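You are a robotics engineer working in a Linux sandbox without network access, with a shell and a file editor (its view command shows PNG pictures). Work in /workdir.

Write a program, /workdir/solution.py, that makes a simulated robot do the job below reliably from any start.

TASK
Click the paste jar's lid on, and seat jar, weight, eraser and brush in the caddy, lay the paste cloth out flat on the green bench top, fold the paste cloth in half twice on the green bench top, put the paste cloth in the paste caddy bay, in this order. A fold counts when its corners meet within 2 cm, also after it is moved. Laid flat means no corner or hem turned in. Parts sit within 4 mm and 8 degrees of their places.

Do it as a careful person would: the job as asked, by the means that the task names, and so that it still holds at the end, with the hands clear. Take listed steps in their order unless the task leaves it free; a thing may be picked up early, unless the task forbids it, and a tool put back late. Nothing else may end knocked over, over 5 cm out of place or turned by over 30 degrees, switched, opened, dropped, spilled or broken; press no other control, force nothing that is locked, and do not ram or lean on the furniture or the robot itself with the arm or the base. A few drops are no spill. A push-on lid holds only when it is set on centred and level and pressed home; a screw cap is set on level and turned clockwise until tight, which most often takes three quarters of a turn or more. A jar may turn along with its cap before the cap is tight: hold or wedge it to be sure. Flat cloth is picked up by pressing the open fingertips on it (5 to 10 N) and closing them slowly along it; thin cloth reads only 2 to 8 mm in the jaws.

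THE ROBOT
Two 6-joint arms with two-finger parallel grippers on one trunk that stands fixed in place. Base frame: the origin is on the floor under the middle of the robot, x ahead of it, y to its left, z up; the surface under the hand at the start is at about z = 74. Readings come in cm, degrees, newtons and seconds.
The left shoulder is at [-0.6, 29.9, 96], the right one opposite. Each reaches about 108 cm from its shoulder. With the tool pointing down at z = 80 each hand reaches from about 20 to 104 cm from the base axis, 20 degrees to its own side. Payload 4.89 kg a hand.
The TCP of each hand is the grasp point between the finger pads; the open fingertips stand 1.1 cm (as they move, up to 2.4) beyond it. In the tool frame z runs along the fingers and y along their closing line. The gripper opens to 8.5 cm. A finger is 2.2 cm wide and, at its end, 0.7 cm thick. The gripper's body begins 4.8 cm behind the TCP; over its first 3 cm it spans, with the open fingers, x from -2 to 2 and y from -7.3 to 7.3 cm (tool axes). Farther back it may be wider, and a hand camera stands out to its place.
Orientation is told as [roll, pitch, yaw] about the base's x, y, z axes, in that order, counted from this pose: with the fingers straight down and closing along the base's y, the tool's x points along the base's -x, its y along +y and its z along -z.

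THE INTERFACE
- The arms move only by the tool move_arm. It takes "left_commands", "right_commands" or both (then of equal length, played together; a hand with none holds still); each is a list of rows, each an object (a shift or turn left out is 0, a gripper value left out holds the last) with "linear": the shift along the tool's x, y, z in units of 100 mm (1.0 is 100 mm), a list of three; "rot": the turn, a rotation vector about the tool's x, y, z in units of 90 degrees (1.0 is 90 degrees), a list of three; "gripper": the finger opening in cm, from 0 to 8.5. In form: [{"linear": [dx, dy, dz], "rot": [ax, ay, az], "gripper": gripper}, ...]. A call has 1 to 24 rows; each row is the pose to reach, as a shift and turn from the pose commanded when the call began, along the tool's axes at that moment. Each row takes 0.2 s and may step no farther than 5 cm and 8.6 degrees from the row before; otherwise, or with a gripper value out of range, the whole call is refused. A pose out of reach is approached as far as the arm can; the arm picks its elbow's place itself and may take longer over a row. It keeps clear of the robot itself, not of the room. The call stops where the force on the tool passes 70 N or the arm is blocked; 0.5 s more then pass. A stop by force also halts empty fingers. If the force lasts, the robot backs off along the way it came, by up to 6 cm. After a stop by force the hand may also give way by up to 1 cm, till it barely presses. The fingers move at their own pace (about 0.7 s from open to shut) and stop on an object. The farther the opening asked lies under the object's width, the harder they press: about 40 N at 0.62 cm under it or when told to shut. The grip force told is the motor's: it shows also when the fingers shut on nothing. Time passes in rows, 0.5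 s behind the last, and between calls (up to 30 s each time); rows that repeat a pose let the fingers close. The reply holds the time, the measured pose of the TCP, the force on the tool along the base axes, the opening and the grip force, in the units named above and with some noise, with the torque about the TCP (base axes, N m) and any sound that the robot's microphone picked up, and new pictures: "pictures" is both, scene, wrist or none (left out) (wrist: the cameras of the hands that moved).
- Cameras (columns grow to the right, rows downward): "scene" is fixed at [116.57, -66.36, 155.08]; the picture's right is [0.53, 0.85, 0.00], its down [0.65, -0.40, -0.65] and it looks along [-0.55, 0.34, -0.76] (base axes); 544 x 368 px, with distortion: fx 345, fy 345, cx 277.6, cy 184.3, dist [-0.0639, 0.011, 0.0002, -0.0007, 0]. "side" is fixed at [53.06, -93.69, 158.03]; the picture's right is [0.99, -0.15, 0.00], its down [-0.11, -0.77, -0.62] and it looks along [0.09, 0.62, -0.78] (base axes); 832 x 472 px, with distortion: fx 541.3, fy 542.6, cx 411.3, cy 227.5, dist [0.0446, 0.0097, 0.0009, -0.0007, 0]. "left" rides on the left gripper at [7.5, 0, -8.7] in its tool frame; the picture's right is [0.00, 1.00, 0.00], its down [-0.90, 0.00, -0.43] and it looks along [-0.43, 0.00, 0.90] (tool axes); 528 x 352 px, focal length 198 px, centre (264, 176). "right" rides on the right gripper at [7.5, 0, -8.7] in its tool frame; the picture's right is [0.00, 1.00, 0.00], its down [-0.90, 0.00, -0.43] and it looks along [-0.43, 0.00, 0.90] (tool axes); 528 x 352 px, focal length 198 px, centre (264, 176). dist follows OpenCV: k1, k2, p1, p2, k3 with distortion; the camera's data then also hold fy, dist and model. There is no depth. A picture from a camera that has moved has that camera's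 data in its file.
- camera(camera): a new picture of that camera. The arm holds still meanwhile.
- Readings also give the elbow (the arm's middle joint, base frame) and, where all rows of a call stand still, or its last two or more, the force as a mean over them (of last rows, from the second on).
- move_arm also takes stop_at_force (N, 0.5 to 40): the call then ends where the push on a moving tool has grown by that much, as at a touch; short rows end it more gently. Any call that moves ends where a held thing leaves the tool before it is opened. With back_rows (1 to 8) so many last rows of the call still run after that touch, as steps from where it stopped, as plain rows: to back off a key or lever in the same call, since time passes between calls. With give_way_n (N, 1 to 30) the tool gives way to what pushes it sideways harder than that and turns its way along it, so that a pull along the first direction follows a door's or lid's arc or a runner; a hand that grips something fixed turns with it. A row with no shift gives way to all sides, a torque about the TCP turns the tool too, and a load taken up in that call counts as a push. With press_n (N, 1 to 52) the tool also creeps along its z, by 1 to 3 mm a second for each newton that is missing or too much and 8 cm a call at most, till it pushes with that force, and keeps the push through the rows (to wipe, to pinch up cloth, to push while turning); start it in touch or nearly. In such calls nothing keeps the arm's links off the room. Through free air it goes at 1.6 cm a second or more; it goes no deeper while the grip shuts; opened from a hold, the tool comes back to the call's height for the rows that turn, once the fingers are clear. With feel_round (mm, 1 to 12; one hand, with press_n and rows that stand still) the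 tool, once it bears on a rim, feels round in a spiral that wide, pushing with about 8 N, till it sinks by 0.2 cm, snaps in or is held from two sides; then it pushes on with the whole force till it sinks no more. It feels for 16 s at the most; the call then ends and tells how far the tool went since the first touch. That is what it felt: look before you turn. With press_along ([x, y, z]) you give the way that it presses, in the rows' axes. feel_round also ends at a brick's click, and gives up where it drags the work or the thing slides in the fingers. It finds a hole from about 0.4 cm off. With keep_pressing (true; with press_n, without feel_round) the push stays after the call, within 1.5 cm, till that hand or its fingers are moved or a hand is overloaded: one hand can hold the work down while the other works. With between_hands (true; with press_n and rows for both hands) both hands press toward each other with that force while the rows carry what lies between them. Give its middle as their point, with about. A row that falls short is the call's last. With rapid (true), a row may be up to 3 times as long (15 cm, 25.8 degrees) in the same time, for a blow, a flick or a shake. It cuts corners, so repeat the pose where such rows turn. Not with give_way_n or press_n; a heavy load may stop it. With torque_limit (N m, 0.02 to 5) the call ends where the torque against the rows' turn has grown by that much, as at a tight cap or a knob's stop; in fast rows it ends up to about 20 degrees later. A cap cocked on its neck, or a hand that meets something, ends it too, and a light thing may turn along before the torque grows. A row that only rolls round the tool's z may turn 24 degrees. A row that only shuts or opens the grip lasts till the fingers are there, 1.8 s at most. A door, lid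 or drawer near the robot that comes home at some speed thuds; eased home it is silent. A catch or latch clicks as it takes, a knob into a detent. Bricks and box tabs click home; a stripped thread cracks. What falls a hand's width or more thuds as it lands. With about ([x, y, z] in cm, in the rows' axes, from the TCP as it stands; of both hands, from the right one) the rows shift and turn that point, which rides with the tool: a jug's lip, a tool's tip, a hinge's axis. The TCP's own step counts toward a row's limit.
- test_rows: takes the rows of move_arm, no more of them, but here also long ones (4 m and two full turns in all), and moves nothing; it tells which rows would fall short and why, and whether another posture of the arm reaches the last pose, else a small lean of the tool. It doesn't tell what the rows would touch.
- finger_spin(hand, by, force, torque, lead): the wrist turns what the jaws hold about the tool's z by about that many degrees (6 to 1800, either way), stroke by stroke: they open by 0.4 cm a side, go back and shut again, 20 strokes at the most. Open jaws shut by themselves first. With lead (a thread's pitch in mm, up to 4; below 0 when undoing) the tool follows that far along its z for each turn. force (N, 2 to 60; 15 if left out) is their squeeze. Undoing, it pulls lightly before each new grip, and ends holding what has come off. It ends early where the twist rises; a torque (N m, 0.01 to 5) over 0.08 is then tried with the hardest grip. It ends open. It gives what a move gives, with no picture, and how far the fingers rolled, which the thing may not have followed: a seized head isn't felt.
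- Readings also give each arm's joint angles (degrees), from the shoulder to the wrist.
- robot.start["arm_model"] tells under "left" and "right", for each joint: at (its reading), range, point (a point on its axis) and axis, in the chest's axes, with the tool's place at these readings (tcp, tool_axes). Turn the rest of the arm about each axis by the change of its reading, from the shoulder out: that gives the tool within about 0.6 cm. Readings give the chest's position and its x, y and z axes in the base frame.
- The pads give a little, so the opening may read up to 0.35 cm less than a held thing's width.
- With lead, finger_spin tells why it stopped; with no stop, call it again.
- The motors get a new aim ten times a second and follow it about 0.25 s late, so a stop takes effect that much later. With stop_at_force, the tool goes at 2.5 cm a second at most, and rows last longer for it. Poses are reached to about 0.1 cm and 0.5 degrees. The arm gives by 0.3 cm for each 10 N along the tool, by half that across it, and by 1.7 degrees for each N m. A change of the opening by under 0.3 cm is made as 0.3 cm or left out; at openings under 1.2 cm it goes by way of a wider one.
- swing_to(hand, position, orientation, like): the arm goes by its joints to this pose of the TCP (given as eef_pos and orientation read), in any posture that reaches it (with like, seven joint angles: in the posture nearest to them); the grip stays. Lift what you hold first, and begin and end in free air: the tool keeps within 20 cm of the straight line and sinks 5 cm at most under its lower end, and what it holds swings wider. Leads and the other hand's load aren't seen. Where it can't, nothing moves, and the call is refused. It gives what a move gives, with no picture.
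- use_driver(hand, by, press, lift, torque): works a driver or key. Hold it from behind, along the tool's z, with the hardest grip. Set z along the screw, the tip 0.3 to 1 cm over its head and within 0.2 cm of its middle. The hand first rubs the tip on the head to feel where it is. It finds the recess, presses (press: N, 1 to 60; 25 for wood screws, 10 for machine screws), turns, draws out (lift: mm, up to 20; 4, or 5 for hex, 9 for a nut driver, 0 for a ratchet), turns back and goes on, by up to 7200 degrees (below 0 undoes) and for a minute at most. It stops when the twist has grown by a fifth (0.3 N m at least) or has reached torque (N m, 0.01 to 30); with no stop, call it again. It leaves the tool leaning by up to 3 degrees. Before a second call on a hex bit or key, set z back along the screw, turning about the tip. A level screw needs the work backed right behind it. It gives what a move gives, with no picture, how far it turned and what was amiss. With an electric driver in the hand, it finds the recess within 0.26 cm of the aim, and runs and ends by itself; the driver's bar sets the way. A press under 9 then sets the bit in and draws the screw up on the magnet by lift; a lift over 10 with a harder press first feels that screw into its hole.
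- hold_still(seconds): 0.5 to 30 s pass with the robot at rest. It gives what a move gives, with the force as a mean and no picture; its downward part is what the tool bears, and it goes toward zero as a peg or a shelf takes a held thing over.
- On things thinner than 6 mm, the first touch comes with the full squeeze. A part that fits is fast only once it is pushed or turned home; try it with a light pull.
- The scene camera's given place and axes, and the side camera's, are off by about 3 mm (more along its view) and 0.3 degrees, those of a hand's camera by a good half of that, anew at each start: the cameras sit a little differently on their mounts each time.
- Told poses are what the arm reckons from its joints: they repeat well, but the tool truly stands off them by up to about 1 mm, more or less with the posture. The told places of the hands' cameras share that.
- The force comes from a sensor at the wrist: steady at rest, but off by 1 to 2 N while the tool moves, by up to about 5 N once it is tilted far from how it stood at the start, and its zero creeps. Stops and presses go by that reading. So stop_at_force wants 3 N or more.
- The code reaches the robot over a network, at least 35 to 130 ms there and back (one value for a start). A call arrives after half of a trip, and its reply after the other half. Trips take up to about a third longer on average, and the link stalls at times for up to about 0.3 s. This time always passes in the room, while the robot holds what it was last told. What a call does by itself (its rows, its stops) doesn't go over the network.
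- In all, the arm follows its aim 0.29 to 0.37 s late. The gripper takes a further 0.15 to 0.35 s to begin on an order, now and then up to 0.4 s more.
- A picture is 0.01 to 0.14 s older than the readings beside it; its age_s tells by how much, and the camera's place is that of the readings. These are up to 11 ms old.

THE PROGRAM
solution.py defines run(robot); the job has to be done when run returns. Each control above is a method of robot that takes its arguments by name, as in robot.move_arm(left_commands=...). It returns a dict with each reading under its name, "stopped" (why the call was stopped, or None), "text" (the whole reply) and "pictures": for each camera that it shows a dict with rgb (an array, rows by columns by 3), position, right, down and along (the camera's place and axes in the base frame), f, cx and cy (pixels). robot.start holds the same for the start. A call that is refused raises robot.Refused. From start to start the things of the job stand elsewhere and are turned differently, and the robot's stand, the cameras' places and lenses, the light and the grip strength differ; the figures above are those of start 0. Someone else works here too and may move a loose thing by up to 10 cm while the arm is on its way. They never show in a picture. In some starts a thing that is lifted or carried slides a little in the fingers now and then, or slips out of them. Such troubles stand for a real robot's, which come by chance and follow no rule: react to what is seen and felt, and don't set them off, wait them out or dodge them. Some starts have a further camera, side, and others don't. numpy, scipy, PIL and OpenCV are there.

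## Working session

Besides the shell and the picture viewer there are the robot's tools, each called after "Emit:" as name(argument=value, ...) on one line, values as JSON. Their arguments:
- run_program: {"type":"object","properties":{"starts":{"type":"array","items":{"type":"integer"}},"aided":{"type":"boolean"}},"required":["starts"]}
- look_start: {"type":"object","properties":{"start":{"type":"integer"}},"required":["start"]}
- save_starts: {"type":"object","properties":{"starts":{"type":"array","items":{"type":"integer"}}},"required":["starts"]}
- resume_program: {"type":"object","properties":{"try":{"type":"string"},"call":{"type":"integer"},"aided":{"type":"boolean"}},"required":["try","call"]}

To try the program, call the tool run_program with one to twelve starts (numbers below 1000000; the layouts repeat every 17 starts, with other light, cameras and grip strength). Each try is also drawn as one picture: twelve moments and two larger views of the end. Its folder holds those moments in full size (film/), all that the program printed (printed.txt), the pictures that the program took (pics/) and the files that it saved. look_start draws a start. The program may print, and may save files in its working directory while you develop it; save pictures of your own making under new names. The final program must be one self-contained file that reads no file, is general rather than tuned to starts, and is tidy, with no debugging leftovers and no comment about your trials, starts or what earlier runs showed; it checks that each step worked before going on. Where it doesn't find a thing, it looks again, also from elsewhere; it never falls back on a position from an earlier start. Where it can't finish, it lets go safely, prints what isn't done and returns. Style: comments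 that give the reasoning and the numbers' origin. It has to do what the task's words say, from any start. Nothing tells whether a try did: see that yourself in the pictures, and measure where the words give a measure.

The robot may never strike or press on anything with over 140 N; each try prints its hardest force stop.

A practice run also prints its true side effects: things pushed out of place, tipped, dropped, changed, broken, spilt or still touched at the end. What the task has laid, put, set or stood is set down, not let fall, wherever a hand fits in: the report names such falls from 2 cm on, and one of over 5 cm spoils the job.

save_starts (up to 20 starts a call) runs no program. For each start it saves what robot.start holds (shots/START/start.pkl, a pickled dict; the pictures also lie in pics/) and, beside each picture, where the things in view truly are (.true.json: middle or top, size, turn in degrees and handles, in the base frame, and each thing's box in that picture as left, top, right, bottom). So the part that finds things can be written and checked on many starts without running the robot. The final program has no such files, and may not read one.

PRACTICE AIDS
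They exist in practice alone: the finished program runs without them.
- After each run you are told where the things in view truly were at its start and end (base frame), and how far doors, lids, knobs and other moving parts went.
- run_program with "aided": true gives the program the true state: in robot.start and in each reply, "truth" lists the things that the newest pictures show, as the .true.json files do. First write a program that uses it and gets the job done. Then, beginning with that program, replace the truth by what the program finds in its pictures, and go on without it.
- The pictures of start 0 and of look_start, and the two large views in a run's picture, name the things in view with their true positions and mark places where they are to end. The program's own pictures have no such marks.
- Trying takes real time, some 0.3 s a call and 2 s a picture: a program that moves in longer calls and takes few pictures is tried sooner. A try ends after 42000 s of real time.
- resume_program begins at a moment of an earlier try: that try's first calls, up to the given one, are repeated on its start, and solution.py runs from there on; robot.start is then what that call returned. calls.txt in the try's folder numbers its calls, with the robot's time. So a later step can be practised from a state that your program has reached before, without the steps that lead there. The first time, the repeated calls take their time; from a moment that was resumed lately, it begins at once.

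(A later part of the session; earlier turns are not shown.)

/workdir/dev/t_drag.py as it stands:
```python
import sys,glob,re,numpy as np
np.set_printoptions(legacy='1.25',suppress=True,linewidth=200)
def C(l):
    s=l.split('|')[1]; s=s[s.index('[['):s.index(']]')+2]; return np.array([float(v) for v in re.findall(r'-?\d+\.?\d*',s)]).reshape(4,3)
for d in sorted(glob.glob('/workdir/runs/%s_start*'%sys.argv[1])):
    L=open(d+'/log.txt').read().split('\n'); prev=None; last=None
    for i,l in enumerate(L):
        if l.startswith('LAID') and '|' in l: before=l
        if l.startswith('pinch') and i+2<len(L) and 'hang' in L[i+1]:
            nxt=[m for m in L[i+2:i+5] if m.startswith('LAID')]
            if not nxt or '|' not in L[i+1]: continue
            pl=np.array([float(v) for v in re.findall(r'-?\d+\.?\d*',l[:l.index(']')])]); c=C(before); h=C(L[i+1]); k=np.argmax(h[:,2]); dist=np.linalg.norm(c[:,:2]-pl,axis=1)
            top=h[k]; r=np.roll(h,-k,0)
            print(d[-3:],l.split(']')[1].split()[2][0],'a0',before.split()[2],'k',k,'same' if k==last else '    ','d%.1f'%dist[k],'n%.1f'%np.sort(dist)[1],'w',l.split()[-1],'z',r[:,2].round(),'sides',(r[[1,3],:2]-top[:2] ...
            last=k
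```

```bash
cd /workdir; cat dev/e_fold2.py; grep -h -A0 ^ARC runs/026_start*/log.txt | cut -c1-200; grep ^FOLD runs/026_start*/log.txt | cut -c1-260; cat dev/t_seq.py dev/t_raw.py dev/t_cloth.py
```

```text
def exp_fold2(w,hand,left,right):
    rig=w.rig
    if getattr(w,'done_exp',0): return
    w.done_exp=1
    along=(left-right)/norm(left-right); aim=bearing(along)-90; start=at_edge(right[1]+MARGIN,aim)[:2]
    end=start+(2*((left+right)/2-start)@along+1.1)*along+TUG*unit(aim)
    P=lambda share,h,roll,inw=0,sl=60:slanted(at(start+share*(end-start)+inw*unit(aim),BENCH+h),aim,roll,sl)
    V={'base':[(.25,7.5,-45),(.5,9.5,0),(.7,7.5,45),(.87,4.3,78),(1,2.1,90),(1.04,2.1,90,.5),(1.08,2.1,90,1)],
       'low':[(.25,5.5,-45),(.5,7,0),(.7,5.5,45),(.87,3.5,78),(1,2.1,90)],
       'high':[(.25,8.5,-45),(.5,11,0),(.7,9.5,45),(.87,7,78),(1,4.6,90),(1,4.6,112),(1,2.1,90)],
       'in':[(.25,7.5,-45,2),(.5,9.5,0,3.5),(.7,7.5,45,3.5),(.87,4.3,78,2.5),(1,2.1,90)],
       'out':[(.25,7.5,-45,-1.5),(.5,9.5,0,-2.5),(.7,7.5,45,-2.5),(.87,4.3,78,-1.5),(1,2.1,90)],
       'early':[(.25,7.5,-20),(.5,9.5,50),(.7,7.5,90),(.87,4.3,100),(1,2.1,90)]}
    names=list(V); k=startno()%6; names=names[k:]+names[:k]
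    def state():
        rig.cam(hand,'arc_%s'%name); C=rig.corners(); o=np.argsort(np.linalg.norm(C[:,:2]-left,axis=1)) if not idx else None
        if not idx: idx.extend(o)
        lo,up=C[idx[:2]].mean(0),C[idx[2:]].mean(0); return np.array([*turned(lo[:2]-left,-aim),*turned(up[:2]-lo[:2],-aim),up[2]-74]).round(1)
    idx=[]
    for name in names:
        out=[state()]; S=[(.03,3,-80)]+V[name]
        rig.go(hand,P(*S[0]),step=1.4)
        for s in S[1:]: rig.go(hand,P(*s),step=1.4); out.append(state())
        log('ARC',name,*[str(o.tolist()).replace(', ',' ') for o in out])
        rig.go(hand,*[P(*s) for s in [(.87,4.3,78),(.7,7.5,45),(.5,9.5,0),(.25,7.5,-45),(.03,3,-80),(0,.6,-90)]],step=1.7)
    name='end'; log('ARC end',state().tolist())
ARC base [0.2 -0.4 0.7 -25.4 0.8] [0.6 0.5 0.9 -19.9 8.5] [1.0 1.6 0.7 -14.2 11.0] [1.1 1.7 0.6 -8.7 8.5] [1.1 1.7 0.3 -4.4 4.8] [1.0 1.8 0.4 -1.4 2.4] [1.0 1.9 0.9 -0.5 2.4] [1.0 2.1 1.5 0.2 2.4]
ARC low [-0.5 -0.2 1.5 -25.3 1.0] [0.4 1.4 1.1 -20.7 6.5] [0.7 2.1 1.0 -14.7 8.4] [0.7 2.1 1.0 -9.1 6.5] [0.8 2.2 0.7 -5.0 3.9] [0.7 2.3 0.7 -1.8 2.5]
ARC high [-0.8 -0.3 1.8 -25.2 1.0] [-0.4 0.4 1.9 -19.7 9.5] [-0.0 1.6 1.7 -14.2 12.3] [-0.0 1.6 1.8 -8.6 10.5] [-0.0 1.6 1.5 -4.3 7.6] [-0.0 1.6 1.5 -1.3 4.9] [-0.0 1.6 1.3 -1.2 4.6] [-0.0 1.6 1.5 -1.
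ARC in [-1.5 -0.6 2.4 -24.9 1.0] [-1.4 -0.5 5.0 -18.7 8.5] [-1.4 -0.5 6.7 -12.1 10.8] [-1.4 -0.5 6.6 -6.5 8.5] [-1.4 -0.5 5.5 -2.1 4.8] [-1.5 -0.5 3.0 0.9 2.4]
ARC out [-1.6 -0.9 2.5 -24.6 1.0] [-1.4 -0.3 1.4 -18.9 8.5] [-0.8 1.2 0.1 -13.8 10.7] [-0.9 1.3 0.1 -8.3 8.5] [-0.9 1.3 0.9 -4.0 4.9] [-0.8 1.4 2.4 -0.9 2.3]
ARC early [-2.0 -0.8 3.0 -25.0 1.0] [-1.8 -0.2 3.5 -18.8 8.9] [-1.8 -0.1 3.3 -11.6 10.5] [-1.8 -0.1 3.1 -6.6 7.8] [-1.8 -0.1 3.1 -2.6 4.4] [-1.9 -0.1 3.4 0.5 2.4]
ARC end [-2.2, -0.7, 3.1, -25.0, 1.0]
--
ARC early [0.4 -0.4 -0.1 -25.5 1.0] [1.0 0.7 0.2 -19.7 9.4] [1.1 0.8 0.1 -12.1 11.0] [1.1 0.8 -0.3 -7.1 8.1] [1.1 0.8 -0.3 -3.1 4.8] [1.1 1.1 -0.1 -0.1 2.8]
ARC base [-0.0 -0.4 0.4 -25.4 1.3] [0.1 -0.0 0.9 -19.5 9.0] [0.2 0.6 1.1 -13.1 11.5] [0.2 0.6 0.9 -7.4 9.0] [0.2 0.6 0.8 -2.8 5.2] [0.1 0.8 0.8 0.1 2.7] [0.1 0.8 1.3 0.9 2.8] [0.1 1.0 1.8 1.8 2.8]
ARC low [-0.8 -0.4 1.1 -25.4 1.2] [-0.8 -0.4 1.9 -19.1 7.0] [-0.7 0.2 2.0 -12.7 8.8] [-0.7 0.2 1.9 -6.9 7.1] [-0.7 0.3 1.7 -2.5 4.5] [-0.7 0.3 1.7 0.6 2.7]
ARC high [-1.2 -0.5 1.6 -25.2 1.2] [-1.1 0.0 2.1 -19.4 10.0] [-0.9 0.7 2.3 -13.2 12.8] [-0.9 0.7 2.1 -7.4 11.0] [-0.9 0.7 1.8 -3.0 8.0] [-0.9 0.7 1.9 0.2 5.3] [-0.9 0.7 1.6 -0.0 4.8] [-0.9 0.7 1.9 0.1
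ARC in [-1.7 -0.6 2.0 -25.2 1.2] [-1.7 -0.6 4.7 -18.9 9.0] [-1.7 -0.6 6.6 -11.9 11.5] [-1.7 -0.6 6.4 -6.1 9.0] [-1.7 -0.6 5.1 -1.7 5.2] [-1.7 -0.6 2.7 1.4 2.8]
ARC out [-1.8 -0.6 2.1 -25.1 1.3] [-1.5 0.3 1.0 -19.8 9.0] [-1.0 1.6 -0.1 -14.1 11.5] [-1.0 1.6 -0.2 -8.3 9.0] [-1.0 1.6 0.6 -3.9 5.2] [-1.0 1.7 1.9 -0.7 2.8]
ARC end [-2.1, -0.7, 2.4, -25.0, 1.2]
--
ARC in [0.4 -0.6 0.1 -25.4 0.8] [0.5 -0.4 2.7 -19.0 8.8] [0.5 -0.4 4.5 -12.0 11.0] [0.5 -0.4 4.3 -6.4 8.7] [0.5 -0.4 3.2 -1.8 4.9] [-1.0 0.6 2.0 0.4 2.4]
ARC out [-1.9 -0.7 2.3 -25.2 1.0] [-1.7 0.1 1.3 -19.6 8.7] [-1.3 1.0 0.4 -13.4 11.2] [-1.3 1.1 0.1 -7.8 8.7] [-1.3 1.1 0.9 -3.3 5.0] [-1.0 2.1 2.0 -1.2 2.4]
ARC early [-2.9 -1.0 3.4 -25.0 1.1] [-2.8 -0.5 4.2 -18.4 9.2] [-2.7 -0.2 4.0 -11.1 10.7] [-2.7 -0.2 3.6 -5.9 7.8] [-2.8 -0.2 3.6 -1.9 4.5] [-2.8 -0.1 3.9 1.1 2.4]
ARC base [-3.3 -1.2 3.9 -24.9 1.0] [-3.3 -1.2 4.6 -18.4 8.8] [-3.3 -1.2 4.9 -11.4 11.3] [-3.3 -1.2 4.7 -5.5 8.8] [-3.3 -1.2 4.4 -1.0 4.9] [-3.4 -1.1 4.5 2.0 2.4] [-3.4 -1.1 5.0 3.1 2.5] [-3.3 -0.7 5.4
ARC low [-3.6 -1.3 4.0 -24.7 1.0] [-3.6 -1.2 4.7 -18.3 6.8] [-3.6 -1.2 5.1 -11.2 8.7] [-3.6 -1.2 5.0 -5.5 6.8] [-3.6 -1.2 4.7 -1.0 4.1] [-3.8 -1.0 4.8 1.9 2.5]
ARC high [-3.9 -1.4 4.4 -24.5 1.0] [-3.9 -1.3 5.1 -18.2 9.8] [-3.9 -1.0 5.4 -11.6 12.7] [-3.9 -0.9 5.4 -5.8 10.7] [-3.9 -0.9 5.1 -1.3 7.7] [-3.9 -1.0 5.0 1.9 5.0] [-3.9 -1.0 4.7 1.8 4.5] [-3.9 -1.0 5.
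ARC end [-4.1, -1.5, 4.6, -24.5, 1.0]
--
ARC high [0.9 -0.2 0.1 -25.4 0.7] [1.4 1.0 0.2 -20.2 10.0] [1.9 2.0 0.3 -14.1 12.8] [1.9 2.0 0.1 -8.3 10.8] [1.9 2.1 -0.3 -4.1 7.7] [1.9 2.1 -0.3 -1.0 4.8] [1.9 2.1 -0.7 -1.2 4.2] [1.9 2.1 -0.5 -1.0 2
ARC in [0.2 -0.3 0.8 -25.1 1.0] [0.2 -0.3 3.6 -18.9 8.9] [0.2 -0.3 5.4 -11.9 11.3] [0.2 -0.3 5.2 -6.1 8.8] [0.2 -0.3 4.0 -1.7 5.0] [0.1 -0.2 1.3 1.3 2.3]
ARC out [0.0 -0.6 0.9 -25.0 0.9] [0.3 0.0 -0.2 -19.1 8.9] [0.9 1.5 -1.3 -13.7 11.2] [0.9 1.5 -1.4 -7.8 8.9] [0.9 1.5 -0.9 -3.4 4.9] [0.9 1.6 0.7 -0.5 2.5]
ARC early [-0.6 -0.6 1.5 -24.8 1.0] [-0.6 -0.6 2.5 -17.9 9.2] [-0.5 -0.4 2.2 -10.6 10.8] [-0.5 -0.4 1.9 -5.4 7.8] [-0.5 -0.3 1.8 -1.8 4.3] [-0.6 -0.2 2.1 1.4 2.3]
ARC base [-0.8 -0.6 1.8 -24.8 1.0] [-0.8 -0.6 2.5 -18.5 8.8] [-0.7 -0.2 2.7 -11.9 11.3] [-0.7 -0.2 2.7 -6.2 8.8] [-0.7 -0.2 2.3 -1.8 4.9] [-0.7 -0.1 2.3 1.2 2.3] [-0.7 -0.0 2.8 2.0 2.5] [-0.5 0.7 3.0 
ARC low [-1.0 -0.7 1.9 -24.8 1.1] [-0.9 -0.7 2.5 -18.5 6.8] [-0.9 -0.7 3.0 -11.6 8.8] [-0.9 -0.7 3.0 -5.7 6.8] [-0.9 -0.6 2.6 -1.4 4.1] [-1.0 -0.6 2.5 1.7 2.5]
ARC end [-1.0, -0.7, 2.0, -24.7, 1.1]
--
ARC high [0.4 -0.4 0.2 -25.4 0.7] [0.5 0.0 0.8 -19.4 9.7] [0.9 1.1 0.7 -13.5 12.6] [0.9 1.3 0.6 -8.0 10.7] [0.9 1.3 0.4 -3.5 7.5] [0.9 1.3 0.3 -0.3 4.9] [0.9 1.3 -0.0 -0.5 4.5] [0.9 1.3 0.2 -0.4 2.5]
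ARC in [-0.4 -0.3 1.0 -25.4 0.9] [-0.4 -0.3 3.6 -19.1 8.7] [-0.4 -0.3 5.4 -12.1 11.0] [-0.4 -0.3 5.3 -6.4 8.7] [-0.4 -0.3 4.1 -2.0 4.9] [-1.3 0.3 2.5 0.7 2.4]
ARC out [-1.7 -0.5 2.4 -25.2 0.9] [-1.3 0.5 1.1 -19.8 8.7] [-1.1 1.2 0.1 -13.6 11.0] [-1.0 1.3 -0.0 -8.0 8.6] [-1.0 1.4 0.7 -3.6 4.9] [-1.0 1.4 2.1 -0.4 2.4]
ARC early [-2.1 -0.6 2.7 -25.1 0.9] [-1.9 -0.1 3.3 -18.7 9.0] [-1.9 0.2 3.2 -11.6 10.6] [-1.9 0.2 2.8 -6.4 7.8] [-1.9 0.2 2.8 -2.5 4.4] [-1.9 0.3 3.1 0.6 2.5]
ARC base [-2.4 -0.7 3.0 -25.0 0.9] [-2.3 -0.4 3.6 -19.0 8.7] [-2.2 -0.2 3.8 -12.2 11.0] [-2.2 -0.2 3.8 -6.4 8.6] [-2.3 -0.2 3.5 -2.0 4.9] [-2.4 0.2 3.6 0.7 2.4] [-2.1 1.2 3.8 0.6 2.4] [-1.6 2.5 3.8 0.
ARC low [-2.9 -0.7 3.5 -25.0 0.9] [-2.9 -0.5 4.1 -18.8 6.7] [-2.8 -0.2 4.4 -12.1 8.5] [-2.8 -0.2 4.3 -6.5 6.6] [-2.8 -0.2 4.1 -2.0 4.1] [-2.9 -0.1 4.0 1.0 2.4]
ARC end [-3.1, -0.8, 3.8, -24.9, 0.9]
--
ARC low [0.3 -0.4 0.7 -25.4 0.7] [0.6 0.4 0.9 -19.8 6.7] [0.8 1.0 1.0 -13.6 8.3] [0.8 1.1 0.9 -8.0 6.6] [0.8 1.1 0.7 -3.5 4.1] [0.7 1.2 0.7 -0.5 2.3]
ARC high [-0.3 -0.2 1.3 -25.5 0.9] [-0.1 0.4 1.6 -19.9 9.7] [0.3 1.6 1.6 -14.2 12.4] [0.3 1.6 1.5 -8.4 10.6] [0.3 1.6 1.2 -4.0 7.5] [0.3 1.6 1.2 -1.0 4.9] [0.3 1.6 1.1 -0.9 4.5] [0.3 1.6 1.2 -0.9 2.4]
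ARC in [-1.1 -0.6 2.1 -25.3 0.9] [-1.0 -0.5 4.5 -18.9 8.6] [-1.0 -0.5 6.3 -12.0 10.8] [-1.1 -0.6 6.4 -6.2 8.6] [-1.1 -0.6 5.2 -1.9 4.8] [-1.1 -0.6 2.6 1.2 2.4]
ARC out [-1.4 -0.8 2.4 -25.0 0.9] [-1.1 0.0 1.1 -19.4 8.7] [-0.5 1.3 -0.1 -13.8 10.9] [-0.5 1.4 -0.2 -8.3 8.6] [-0.5 1.4 0.5 -3.8 4.9] [-0.5 1.4 2.1 -0.6 2.3]
ARC early [-1.9 -0.9 2.8 -24.8 0.9] [-1.9 -0.9 3.5 -17.9 8.8] [-1.8 -0.9 3.4 -10.6 10.5] [-1.8 -0.8 3.1 -5.6 7.8] [-1.8 -0.8 3.2 -1.5 4.4] [-2.2 -0.6 3.7 1.2 2.4]
ARC base [-2.4 -0.9 3.3 -24.9 0.9] [-2.4 -0.9 3.9 -18.6 8.6] [-2.3 -0.6 4.1 -11.9 10.9] [-2.3 -0.6 4.1 -6.2 8.5] [-2.3 -0.6 3.8 -1.8 4.8] [-2.4 -0.6 3.8 1.3 2.3] [-2.4 -0.6 4.4 2.2 2.3] [-2.5 -0.6 5.0
ARC end [-2.7, -0.9, 3.6, -24.9, 0.9]
runs/026_start204/log.txt:FOLD1 [13.2 26. ] | [[5.4 -22.2 0.1] [4.7 -47.4 0.4] [5.2 -47.6 0.4] [5.2 -22.3 0.3]] 0.51 1.4
runs/026_start204/log.txt:FOLD2 [13.5 15.4] | 4.5 [  4.9 -10. ] [[-1.9 -0.1 0.1] [1.8 0.0 0.5] [2.3 0.1 0.4] [-2.2 0.0 0.2]] 0.27
runs/026_start209/log.txt:FOLD1 [13.  25.8] | [[4.5 -22.7 0.1] [4.3 -48.1 0.1] [4.3 -48.0 0.3] [4.4 -22.6 0.6]] 0.51 1.1
runs/026_start209/log.txt:FOLD2 [13.4 15. ] | 3.3 [  3.7 -10.4] [[-1.5 -0.6 0.1] [1.6 0.4 0.5] [1.4 0.6 0.3] [-1.6 -0.3 0.6]] 0.28
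runs/026_start213/log.txt:FOLD1 [13.  26.4] | [[3.9 -22.1 0.9] [3.6 -22.0 0.1] [3.5 -47.4 0.1] [3.8 -47.4 0.2]] 0.51 1.3
runs/026_start213/log.txt:FOLD2 [13.9 16.8] | 6.7 [  3.7 -13.5] [[-3.0 -0.7 0.8] [-3.1 -0.8 0.1] [2.7 0.8 0.5] [3.4 0.6 0.1]] 0.28
runs/026_start218/log.txt:FOLD1 [13.5 26.8] | [[3.7 -23.5 0.4] [1.8 -24.0 0.2] [2.7 -49.4 0.1] [3.8 -48.9 0.3]] 0.52 1.7
runs/026_start218/log.txt:FOLD2 [13.7 15.3] | 3.9 [  5.1 -10.2] [[-0.4 -0.7 0.3] [-2.3 -0.2 0.1] [1.3 1.0 1.1] [1.3 -0.0 0.6]] 0.26
runs/026_start314/log.txt:FOLD1 [13.1 26.3] | [[3.6 -23.1 0.3] [3.1 -22.8 0.1] [3.7 -48.3 0.1] [3.9 -48.6 0.2]] 0.52 1.3
runs/026_start314/log.txt:FOLD2 [13.5 15.9] | 4.0 [  4.  -18.1] [[-1.7 -0.2 0.5] [-2.1 -0.0 0.3] [1.9 0.1 0.9] [1.9 0.1 0.3]] 0.29
runs/026_start325/log.txt:FOLD1 [13.3 26.2] | [[4.2 -49.1 0.1] [3.3 -74.4 0.2] [4.0 -74.3 0.4] [3.9 -49.1 0.5]] 0.51 1.4
runs/026_start325/log.txt:FOLD2 [13.5 16.3] | 4.7 [  4.4 -48.8] [[-2.0 -0.4 0.1] [2.0 0.4 0.6] [2.4 0.1 0.4] [-2.3 -0.1 0.4]] 0.27
import sys; sys.path.insert(0,'dev')
from t_cloth import *
F=[f for a in sys.argv[3:] for s,lo,hi in [a.split(':')] for f in sorted(sum([pics(t,[sys.argv[1]],s) for t in sys.argv[2].split(',')],[]))[int(lo):int(hi)]]
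grid(chunks([draw(pic(f),18,float(os.environ.get('K',1.1))) for f in F],8),'dev/m1.png')
import sys; sys.path.insert(0,'dev')
from data import *
G=lib('a_geom','c_view')
F=[f for t in sys.argv[2].split(',') for f in pics(t,sys.argv[1].split(','),sys.argv[3] if len(sys.argv)>3 else '*')]
k=float(os.environ.get('K',1)); n=int(os.environ.get('N',3))
def d(f):
    p=pic(f); im=p['rgb'][...,::-1].copy()
    for i,u in enumerate(G['project'](p,p['corners'])): cv2.circle(im,tuple(int(v) for v in u.clip(-999,999)),2,[(0,0,255),(255,0,0),(0,0,0),(255,0,255)][i],-1)
    return label(cv2.resize(im,None,fx=k,fy=k,interpolation=cv2.INTER_AREA),p['name'])
grid(chunks([d(f) for f in F[:int(os.environ.get('M',12))]],n),'dev/m1.png')
import sys,time; sys.path.insert(0,'dev')
from data import *
G=lib('a_geom','c_view','c_fit','d_things'); globals().update(G); np.set_printoptions(legacy='1.25',suppress=True)
def draw(p,half=21,k=1.0,z=74.3,extra=''):
    c=p['corners'].mean(0); pl=Plan(p,(max(c[0]-half,-6),c[1]-half),(max(c[0]-half,-6)+2*half,c[1]+half),z); m=cloth_mask(pl); im=np.uint8(pl.rgb.clip(0,255))[...,::-1].copy()
    im[m^ndimage.binary_erosion(m)]=(200,0,0); px=lambda q:tuple(((q[:2]-pl.low)*5)[::-1].astype(int).tolist())
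    for q in p['corners']: cv2.circle(im,px(on_level(p,project(p,q),z)),2,(0,0,255),-1)
    if m.any():
        for c in corners_of(pl.outline(m))[:4]:
            if c[0]<1.1: cv2.line(im,px(c[1]),px(c[1]+4*unit(c[2])),(0,0,0),1)
    return label(cv2.resize(im[::-1,::-1],None,fx=k,fy=k,interpolation=cv2.INTER_AREA),p['name']+extra)
if __name__=='__main__':
    F=[f for t in sys.argv[2].split(',') for f in pics(t,sys.argv[1].split(','))]
    grid(chunks([draw(pic(f)) for f in F[:48]],8),'dev/m1.png')
```

```bash
cd /workdir; python3 dev/t_seq.py 026 laid 211:0:24 314:5:13 213:7:15
```

```text
(no output)
```

View /workdir/dev/m1.png

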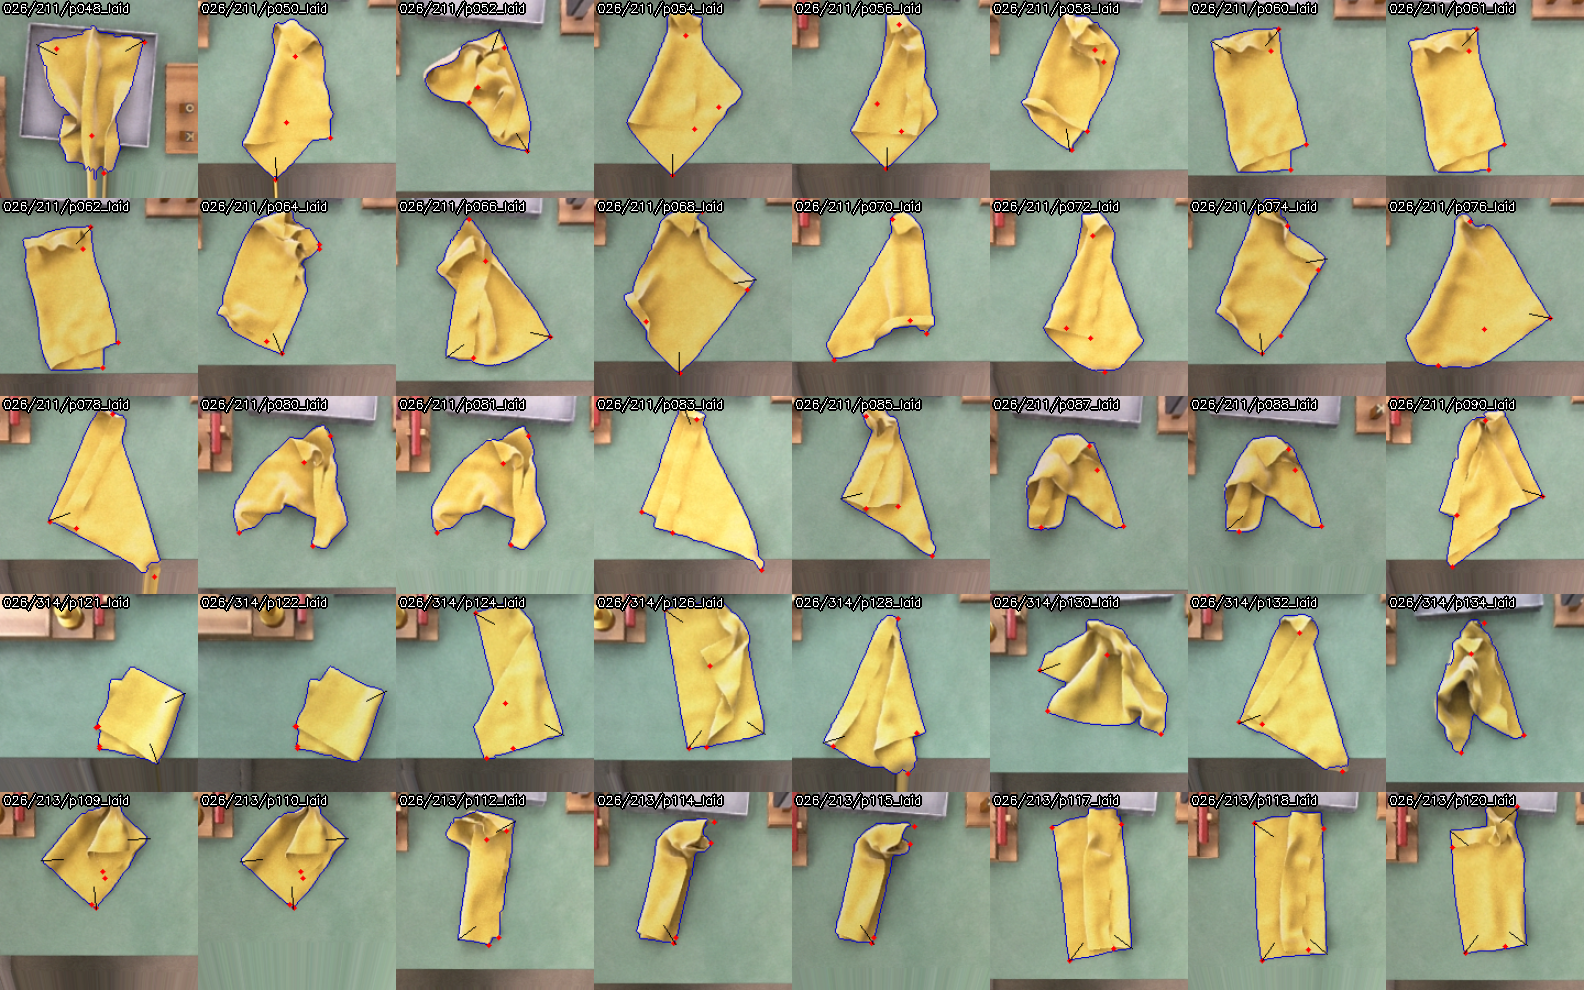

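```bash
cd /workdir; K=0.6 N=5 M=20 python3 dev/t_raw.py 026 hang 211; python3 dev/t_drag.py 026 | head -70
```

```text
204 r a0 0.39 k 1      d4.1 n4.7 w 0.25 z [33. 18.  6. 16.] sides [-2. -9. -0.  3.] -> 0.88 0.85
204 r a0 0.29 k 1 same d4.7 n4.0 w 0.37 z [38. 38. 35. 22.] sides [-1. -0. -9. -5.] -> 0.32 0.31
204 r a0 0.32 k 2      d10.4 n10.4 w 0.25 z [28. 14. 12. 24.] sides [-5. -6.  3. -1.] -> 0.51 0.49
204 r a0 0.51 k 3      d3.7 n5.1 w 0.28 z [34. 17.  6. 17.] sides [-9. -0.  1.  7.] -> 0.71 0.69
209 r a0 0.37 k 1      d4.0 n4.6 w 0.24 z [33. 18.  6. 14.] sides [-4. -8.  0.  3.] -> 0.84 0.82
209 r a0 0.29 k 1 same d11.4 n10.6 w 0.35 z [34. 29. 25. 24.] sides [-2.  2. -7. -5.] -> 0.36 0.34
209 r a0 0.36 k 0      d10.9 n10.9 w 0.4 z [31. 14. 13. 30.] sides [ 1. -9.  1. -2.] -> 0.39 0.38
209 r a0 0.39 k 2      d5.8 n7.2 w 0.32 z [33. 18. 15. 29.] sides [10. -3.  0. -4.] -> 0.42 0.4
209 r a0 0.42 k 3      d3.8 n4.6 w 0.19 z [33. 17.  4. 15.] sides [ 4. -7.  4. -4.] -> 0.65 0.63
211 r a0 0.50 k 3      d2.2 n15.5 w 0.32 z [33. 15.  8. 18.] sides [ 2. -5.  8.  4.] -> 0.46 0.43
211 r a0 0.46 k 0      d4.0 n5.8 w 0.43 z [34. 25. 30. 21.] sides [-0.  2. -3. -9.] -> 0.36 0.35
211 r a0 0.36 k 3      d3.7 n10.5 w 0.29 z [34. 17.  9. 20.] sides [-0. -5.  4. -2.] -> 0.55 0.5
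211 r a0 0.55 k 2      d3.9 n9.6 w 0.36 z [35. 15.  9. 20.] sides [-7. -5.  1.  2.] -> 0.40 0.38
211 r a0 0.40 k 0      d6.6 n6.0 w 0.36 z [33. 17. 22. 32.] sides [3. 4. 8. 4.] -> 0.43 0.4
211 r a0 0.43 k 1      d2.5 n3.7 w 0.29 z [38. 34. 17. 12.] sides [ 0.  1. -2. -2.] -> 0.52 0.49
211 r a0 0.52 k 0      d6.9 n9.7 w 0.32 z [32. 15. 14. 29.] sides [7. 5. 1. 1.] -> 0.48 0.44
211 r a0 0.48 k 1      d2.9 n3.9 w 0.32 z [39. 34. 16. 16.] sides [-2. -3. -8. -7.] -> 0.50 0.46
211 r a0 0.50 k 3      d1.8 n15.4 w 0.36 z [37. 24.  8. 22.] sides [-8. -2.  8.  2.] -> 0.63 0.57
211 r a0 0.63 k 0      d3.2 n11.9 w 0.32 z [35. 18.  8. 19.] sides [  0.  -6.  -1. -10.] -> 0.43 0.4
211 r a0 0.43 k 2      d3.5 n12.2 w 0.29 z [34. 15.  6. 17.] sides [-1. -0.  3.  8.] -> 0.48 0.45
211 r a0 0.48 k 3      d4.8 n4.8 w 0.4 z [35. 28. 12. 16.] sides [-9.  1.  6.  2.] -> 0.49 0.44
211 r a0 0.49 k 1      d3.6 n3.6 w 1.0 z [35. 16.  5. 19.] sides [  4.  -2. -10.  -4.] -> 0.68 0.64
211 r a0 0.68 k 0      d4.0 n9.6 w 0.24 z [34. 15.  6. 15.] sides [-1.  0. -2.  3.] -> 0.50 0.49
211 r a0 0.50 k 1      d2.0 n3.9 w 0.48 z [37. 20. 35. 18.] sides [-9. -2.  2.  8.] -> 0.41 0.38
211 r a0 0.41 k 0      d3.7 n11.8 w 0.72 z [35. 15.  8. 17.] sides [-2.  2.  5.  2.] -> 0.50 0.47
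211 r a0 0.50 k 0 same d2.4 n17.4 w 0.4 z [39. 18.  9. 20.] sides [ 1.  1. -2. -5.] -> 0.36 0.34
211 r a0 0.36 k 3      d1.7 n6.7 w 0.4 z [39. 17. 33. 25.] sides [ 6.  3. -8. -5.] -> 0.32 0.29
211 r a0 0.32 k 0      d1.3 n13.2 w 0.36 z [37. 20.  8. 20.] sides [ 2.  5.  8. -2.] -> 0.47 0.45
213 r a0 0.36 k 1      d4.0 n4.0 w 0.23 z [35. 19.  6. 15.] sides [-6. -9. -0.  3.] -> 1.00 0.96
213 r a0 0.30 k 2      d13.5 n13.5 w 0.4 z [25. 24. 18. 20.] sides [1. 0. 2. 2.] -> 0.32 0.3
213 r a0 0.32 k 0      d3.8 n3.0 w 0.36 z [34. 33. 14. 15.] sides [ 1.  2. -2. -3.] -> 0.31 0.29
213 r a0 0.31 k 2      d2.8 n3.6 w 0.43 z [37. 35. 16. 18.] sides [ 1. -0.  7.  2.] -> 0.26 0.24
213 r a0 0.26 k 0      d3.9 n3.9 w 0.36 z [35. 32. 14. 15.] sides [ 7.  7. -2. -1.] -> 0.50 0.47
213 r a0 0.52 k 3      d2.9 n11.0 w 0.26 z [38. 15. 13. 29.] sides [ 6. -4.  3.  4.] -> 0.48 0.45
213 r a0 0.48 k 1      d3.9 n4.1 w 0.36 z [34. 23. 13. 34.] sides [ 1.  7. -1. -2.] -> 0.47 0.45
213 r a0 0.47 k 2      d3.8 n9.3 w 0.23 z [34. 19. 16. 16.] sides [ 1. -3.  4.  6.] -> 0.57 0.54
213 r a0 0.57 k 1      d4.0 n8.0 w 0.23 z [34. 18.  7. 20.] sides [-2.  3. -9. -3.] -> 0.78 0.73
215 l a0 0.26 k 1      d4.0 n4.6 w 0.29 z [35. 18.  7. 16.] sides [-5. -8.  1.  4.] -> 0.88 0.83
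215 r a0 0.60 k 2      d2.4 n3.8 w 0.72 z [38. 15.  3. 15.] sides [-8.  4. -2. -1.] -> 0.47 0.49
215 l a0 0.47 k 1      d6.6 n6.6 w 0.36 z [32. 18. 14. 21.] sides [-6. -9. -0.  1.] -> 0.60 0.56
215 r a0 0.60 k 3      d3.8 n7.6 w 0.36 z [35. 19.  7. 19.] sides [-4.  1. -7. -1.] -> 0.46 0.83
215 r a0 0.46 k 2      d3.4 n15.8 w 0.36 z [36. 17.  8. 19.] sides [-2. -4. -4.  3.] -> 0.41 0.38
215 r a0 0.41 k 0      d9.1 n7.9 w 0.91 z [33. 28. 14. 33.] sides [4. 5. 4. 4.] -> 0.35 0.32
215 r a0 0.35 k 2      d3.8 n14.3 w 0.25 z [36. 12.  9. 24.] sides [ 4.  0.  6. -7.] -> 0.62 0.58
215 r a0 0.62 k 3      d3.6 n14.1 w 0.36 z [34. 24.  8. 17.] sides [-9. -1. -0.  8.] -> 0.74 0.69
218 r a0 0.40 k 1      d4.1 n7.6 w 0.27 z [34. 18.  8. 20.] sides [-6. -5. -0.  0.] -> 0.66 0.61
304 l a0 0.29 k 2      d9.1 n9.1 w 0.33 z [30. 24. 21. 25.] sides [ 0.  5. -4. -3.] -> 0.26 0.38
304 r a0 0.35 k 3      d8.4 n9.3 w 0.28 z [31. 19. 12. 26.] sides [-1. -5.  6.  3.] -> 0.17 0.41
304 r a0 0.17 k 3 same d6.8 n10.6 w 0.4 z [33. 21. 17. 27.] sides [ 1. -6.  9.  7.] -> 0.36 0.4
304 r a0 0.36 k 0      d3.1 n3.1 w 0.25 z [35. 35. 17. 20.] sides [ 1. -2.  2. 10.] -> 0.36 0.45
304 l a0 0.36 k 3      d11.8 n11.8 w 0.2 z [28. 15. 16. 25.] sides [ -9.  -2. -10.  -0.] -> 0.19 0.3
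304 r a0 0.19 k 0      d2.0 n4.8 w 0.33 z [37. 34. 20. 18.] sides [ 1. -3.  4. 11.] -> 0.28 0.37
304 r a0 0.28 k 0 same d9.0 n10.1 w 0.4 z [23. 21. 18. 22.] sides [-1.  1.  0. -2.] -> 0.25 0.21
304 r a0 0.25 k 1      d8.5 n10.7 w 0.35 z [30. 21. 22. 29.] sides [-4.  3.  0.  3.] -> 0.25 0.32
304 r a0 0.25 k 2      d6.9 n6.9 w 0.2 z [34. 19. 10. 18.] sides [-1.  1.  4. -8.] -> 0.27 0.37
304 r a0 0.17 k 2 same d3.7 n15.6 w 0.35 z [37. 17.  8. 18.] sides [-0. -7. -3.  1.] -> 0.08 0.43
304 r a0 0.08 k 2 same d10.3 n14.3 w 0.35 z [33. 27. 17. 22.] sides [-9. -7. -7. -7.] -> 0.36 0.4
304 r a0 0.36 k 3      d2.8 n11.0 w 0.2 z [27. 27. 14. 14.] sides [ 1.  4.  7. -1.] -> 0.30 0.41
304 r a0 0.30 k 1      d2.0 n8.6 w 0.4 z [36. 24.  9. 20.] sides [-8. -2.  2. -4.] -> 0.24 0.49
304 l a0 0.24 k 0      d6.1 n11.1 w 0.35 z [34. 19. 30. 26.] sides [-2. -2.  2.  8.] -> 0.35 0.32
304 r a0 0.35 k 1      d3.6 n7.1 w 0.33 z [36. 18.  9. 20.] sides [-3. -6.  6. -8.] -> 0.33 0.53
304 r a0 0.33 k 3      d5.6 n14.7 w 0.15 z [38. 23.  8. 13.] sides [-1. -3.  2.  3.] -> 0.39 0.49
304 r a0 0.39 k 3 same d4.2 n14.7 w 0.33 z [35. 18.  8. 19.] sides [ -4. -10.   5.   9.] -> 0.33 0.9
304 r a0 0.33 k 3 same d7.6 n14.2 w 0.15 z [27. 26. 10. 12.] sides [-2. -5. -1. -3.] -> 0.38 0.44
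304 r a0 0.38 k 1      d4.0 n12.4 w 0.85 z [34. 24.  9. 18.] sides [-6.  1. -1. -6.] -> 0.41 0.47
309 l a0 0.30 k 3      d6.2 n7.4 w 0.24 z [32. 22. 12. 18.] sides [ 0. -7.  1.  4.] -> 0.60 0.56
309 r a0 0.60 k 1      d3.8 n7.1 w 0.24 z [34. 15.  5. 19.] sides [ 5. -4. -7. -1.] -> 0.66 0.61
314 r a0 0.43 k 1      d4.1 n6.1 w 0.24 z [33. 18.  8. 20.] sides [-7. -6. -1. -1.] -> 0.74 0.7
314 r a0 0.31 k 2      d11.3 n10.9 w 0.2 z [33. 13. 11. 22.] sides [ -7. -10.  -6.  -6.] -> 0.48 0.46
314 r a0 0.48 k 3      d8.4 n8.4 w 0.24 z [28. 27. 12. 14.] sides [ 5.  4. -1. -4.] -> 0.58 0.55
```

View /workdir/dev/m1.png

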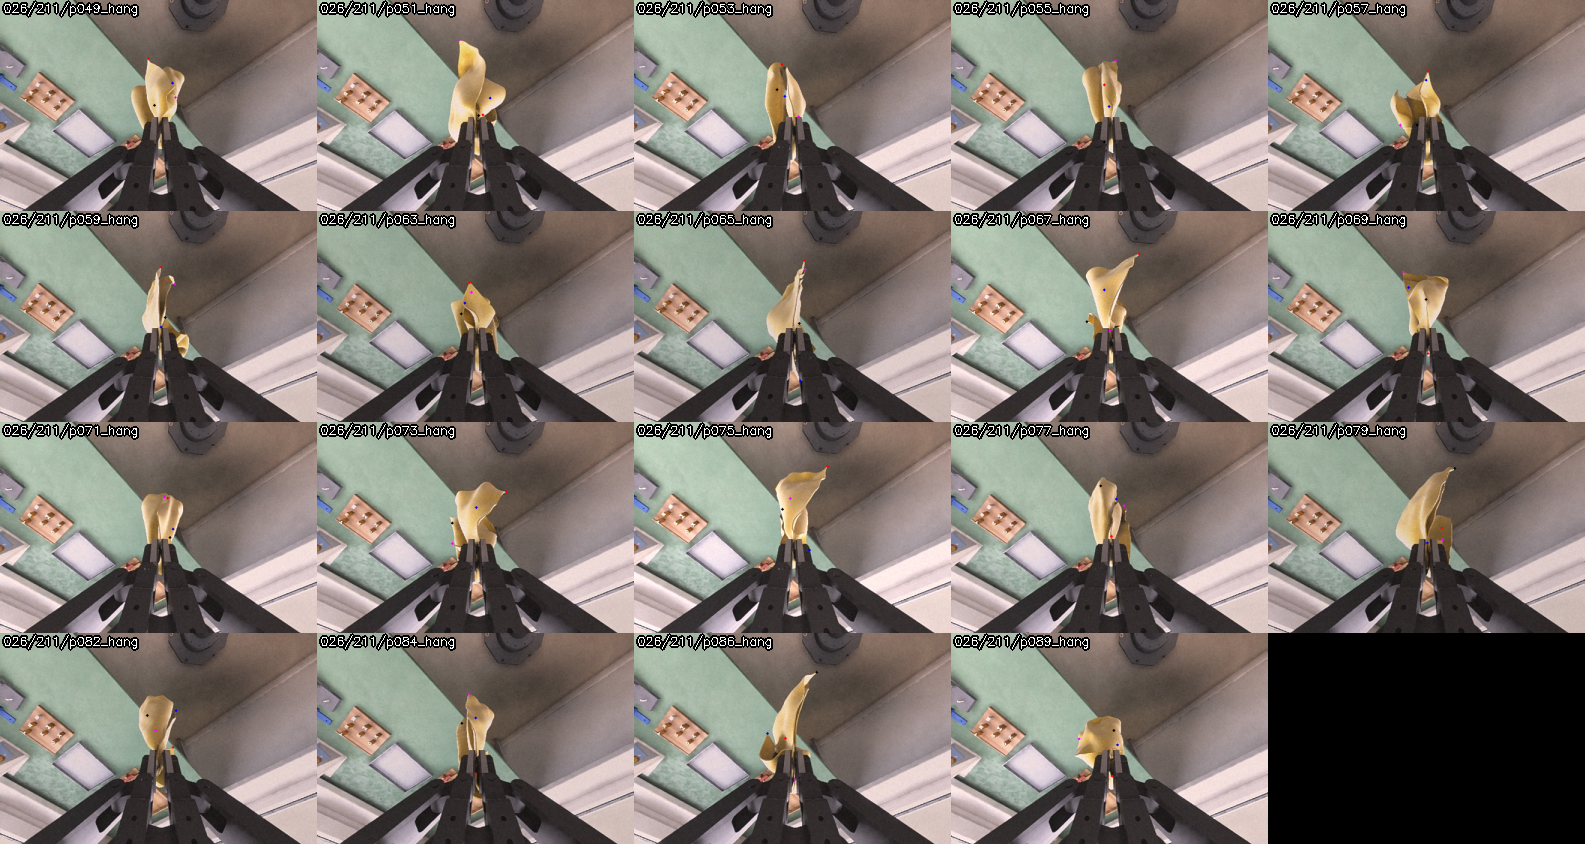

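```bash
cd /workdir; python3 dev/t_seq.py 026 laid,out 218:2:22 317:2:22; grep -E "^(out|LAID|TROUBLE)" runs/026_start218/log.txt | cut -c1-90 | head -24
```

```text
TROUBLE the eraser was missed
LAID area 0.40 lack 10.5 sides [9.1, 8.3, 17.1, 7.2, 6.5] | [[34.6 -33.7 0.5] [33.4 -44.3 
LAID area 0.66 lack 11.6 sides [3.3, 10.5, 24.4, 22.8, 2.6] | [[17.5 -19.0 0.4] [23.5 -34.
out False [[4.1, -21.4], [-0.2, -47.0]] | [[4.2 -21.6 0.2] [21.0 -29.8 3.9] [8.6 -43.9 1.5
out False [[4.0, -21.5], [0.2, -47.1]] | [[4.1 -21.7 0.2] [21.7 -29.6 4.1] [8.9 -43.9 1.5]
out False [[3.9, -21.5], [0.4, -47.3]] | [[4.1 -21.8 0.2] [27.6 -29.0 0.1] [9.0 -43.9 1.5]
out True [[1.7, -21.2], [-3.1, -46.4]] | [[1.8 -21.5 0.2] [24.8 -29.7 0.1] [5.7 -43.8 1.4]
out False [[1.3, -22.5], [1.5, -48.3]] | [[1.4 -22.7 0.2] [25.7 -26.5 0.1] [9.6 -44.0 1.4]
out True [[-0.3, -22.0], [-2.2, -47.4]] | [[-0.0 -22.0 0.2] [23.6 -28.0 0.1] [5.8 -44.0 1.
TROUBLE the cloth does not slide as it should
LAID area 0.68 lack 12.8 sides [19.2, 2.5, 2.2, 10.6, 21.1] | [[-0.0 -22.0 0.2] [23.6 -28.
out False [[-1.4, -27.4], [-0.6, -43.4]] | [[-2.7 -37.3 -6.3] [10.6 -20.6 0.1] [17.7 -42.6
out False [[0.1, -27.3], [-3.5, -36.6]] | [[-3.9 -35.2 -3.8] [14.5 -21.1 0.1] [18.2 -43.9 
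TROUBLE the cloth does not slide as it should
LAID area 0.73 lack 10.0 sides [6.5, 20.0, 16.4, 2.7, 5.6] | [[-3.9 -35.2 -3.8] [14.5 -21.
out False [[-2.8, -32.3], [3.7, -48.6]] | [[-3.5 -29.0 -5.0] [16.5 -18.9 0.1] [12.2 -43.3 
out False [[-3.3, -27.9], [2.6, -46.1]] | [[-4.0 -28.9 -2.8] [18.0 -18.8 0.1] [11.6 -42.6 
out False [[-3.3, -27.3], [3.5, -47.6]] | [[-3.8 -27.9 -1.0] [19.9 -20.3 0.1] [12.4 -44.0 
out False [[-1.3, -24.7], [3.1, -48.3]] | [[-1.5 -25.0 0.1] [23.4 -23.1 0.1] [12.4 -45.2 2
out False [[-0.2, -24.0], [2.6, -48.4]] | [[-0.2 -24.2 0.1] [24.6 -24.6 0.1] [12.2 -46.1 2
out False [[0.5, -23.4], [2.1, -48.4]] | [[0.2 -23.6 0.1] [25.0 -25.2 0.1] [11.9 -46.2 2.0
TROUBLE the cloth does not slide as it should
LAID area 0.76 lack 10.2 sides [24.7, 2.6, 3.1, 13.4, 21.8] | [[0.2 -23.6 0.1] [25.0 -25.2
out False [[0.6, -23.1], [1.9, -48.6]] | [[0.4 -23.4 0.1] [25.2 -25.5 0.1] [11.9 -46.4 2.0
```

View /workdir/dev/m1.png

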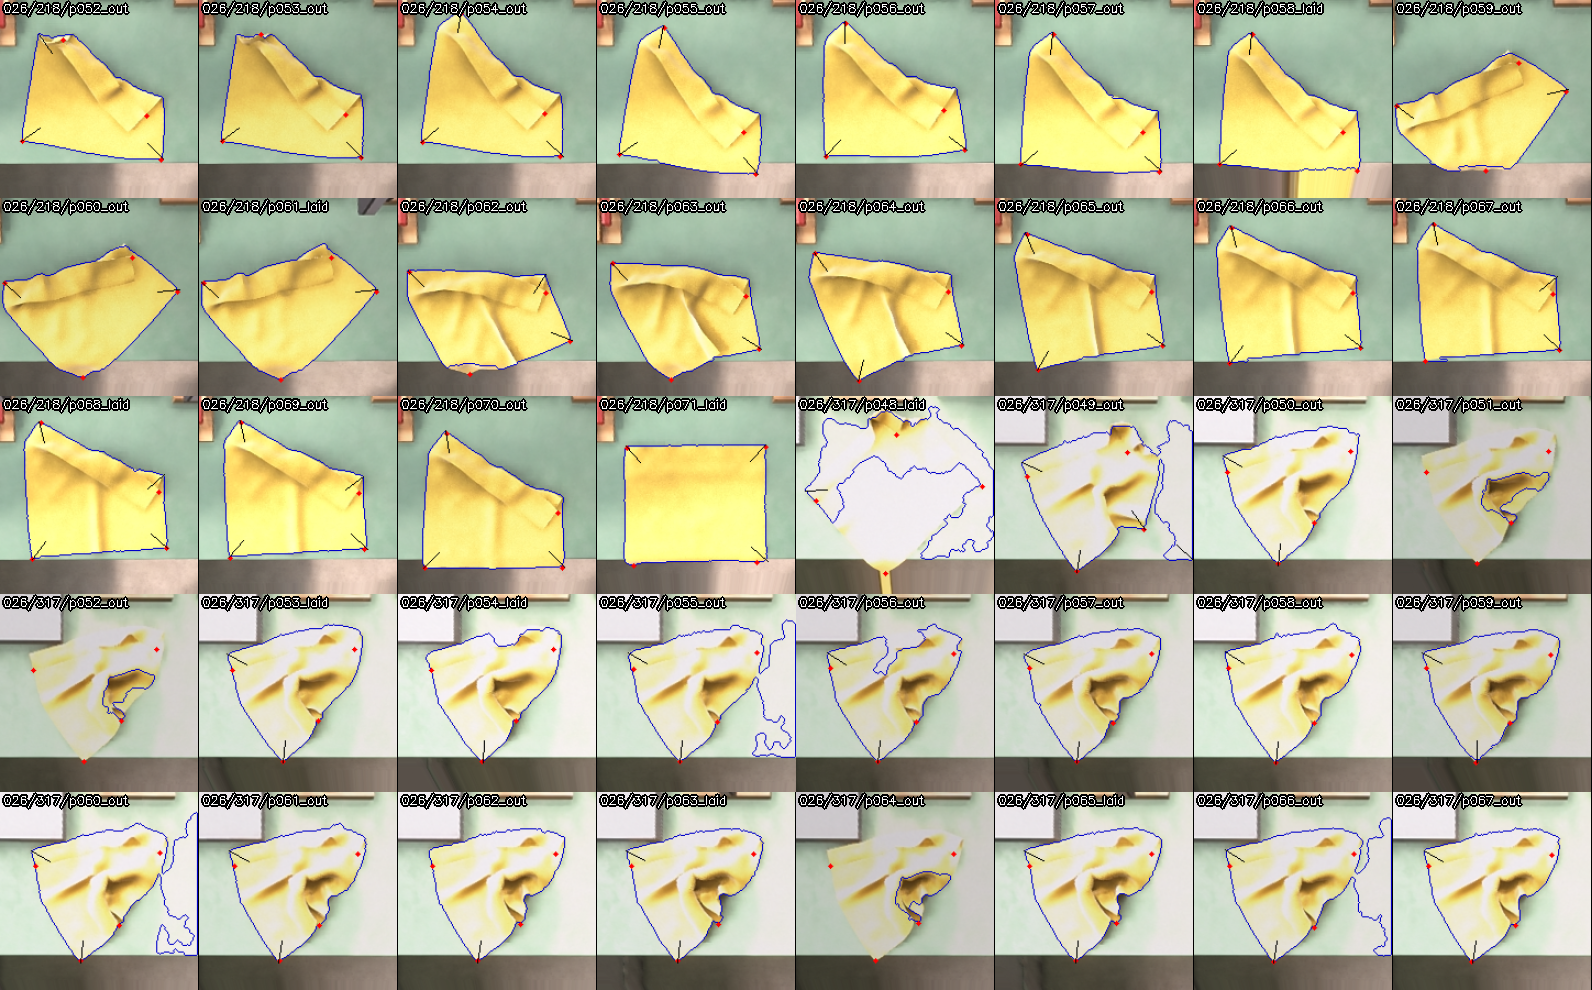

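```bash
cd /workdir; tail -22 runs/026_start209/log.txt | cut -c1-200; python3 dev/t_seq.py 026 laid,out 209:15:19 309:2:30 215:5:7 215:13:19
```

```text
  hang | [[-3.7 -28.4 31.4] [-3.1 -37.5 13.8] [-6.0 -35.8 13.0] [-2.5 -30.0 29.9]] 0.13 37.4
LAID area 0.39 lack 8.4 sides [8.1, 8.1, 5.2, 21.7, 22.5] | [[26.7 -26.4 0.1] [2.9 -34.8 0.1] [3.3 -36.9 0.2] [23.7 -26.5 0.6]] 0.38 2.8
pinch [  8.5 -39.4] t 620.5 right [  8.5 -39.4  79.4] 139 [ 0. -0.] F [-0.3, 0.1, -0.6] w 0.32
  hang | [[-7.9 -39.6 14.8] [-11.3 -36.4 29.2] [-11.7 -32.7 33.1] [-1.9 -35.9 17.6]] 0.15 38.3
LAID area 0.42 lack 9.5 sides [9.7, 3.9, 8.1, 20.9, 21.0] | [[3.0 -34.2 0.1] [16.3 -35.0 2.2] [28.8 -32.6 0.4] [6.9 -28.2 0.1]] 0.4 2.7
pinch [  7. -32.] t 644.8 right [  7.  -32.   79.5] 3 [-0.  0.] F [-0.6, 0.2, -0.4] w 0.19
  hang | [[-2.6 -41.5 16.8] [-8.7 -32.7 3.9] [-2.8 -38.2 15.3] [-6.9 -34.7 33.4]] 0.17 36.4
LAID area 0.65 lack 12.5 sides [13.2, 16.2, 4.1, 3.8, 25.7] | [[8.8 -50.2 0.3] [-1.6 -29.6 -5.2] [5.3 -39.6 0.1] [22.2 -34.8 1.5]] 0.63 2.3
out False [[2.3, -22.2], [1.3, -49.0]] | [[23.7 -33.6 0.2] [7.6 -53.4 0.1] [14.9 -39.9 0.1] [4.9 -25.6 1.6]] 0.65 2.5
out True [[-1.5, -22.0], [-1.3, -48.4]] | [[20.4 -32.7 0.2] [5.3 -53.1 0.1] [11.6 -39.3 0.1] [1.5 -25.2 1.6]] 0.66 2.3
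  aims 1.5 {'right': -40, 'left': -20.0} right hand would fall short: row 7 (row 7: the arm would meet the robot's body; short by 2.8 cm and 0.0 degrees; another posture of the arm reaches the last po
  aims 1.5 {'right': -40, 'left': -40} right hand would fall short: row 8 (row 8: the arm would meet the robot's body; short by 1.8 cm and 0.0 degrees; another posture of the arm reaches the last pos
bite [('r', -40, [-0.0, -2.0, 4.0], 0.16), ('l', -50, [1.0, 1.0, 2.0], 0.32)]
far 19.0
TROUBLE the cloth was not found
TROUBLE the cloth was not found
TROUBLE the cloth was not found
saw tray q0.60 [ 0.   -0.06] 0.2
tray t 786.1 right [ 31.1 -26.3  77.2] 86 [ 0. -0.] F [-0.4, 0.4, 0.0] w 0.29
saw tray q0.64 [ 0.04 -0.08] 0.6
ABORT the cloth was not found
END 793.7 calls 515 real 4785
```

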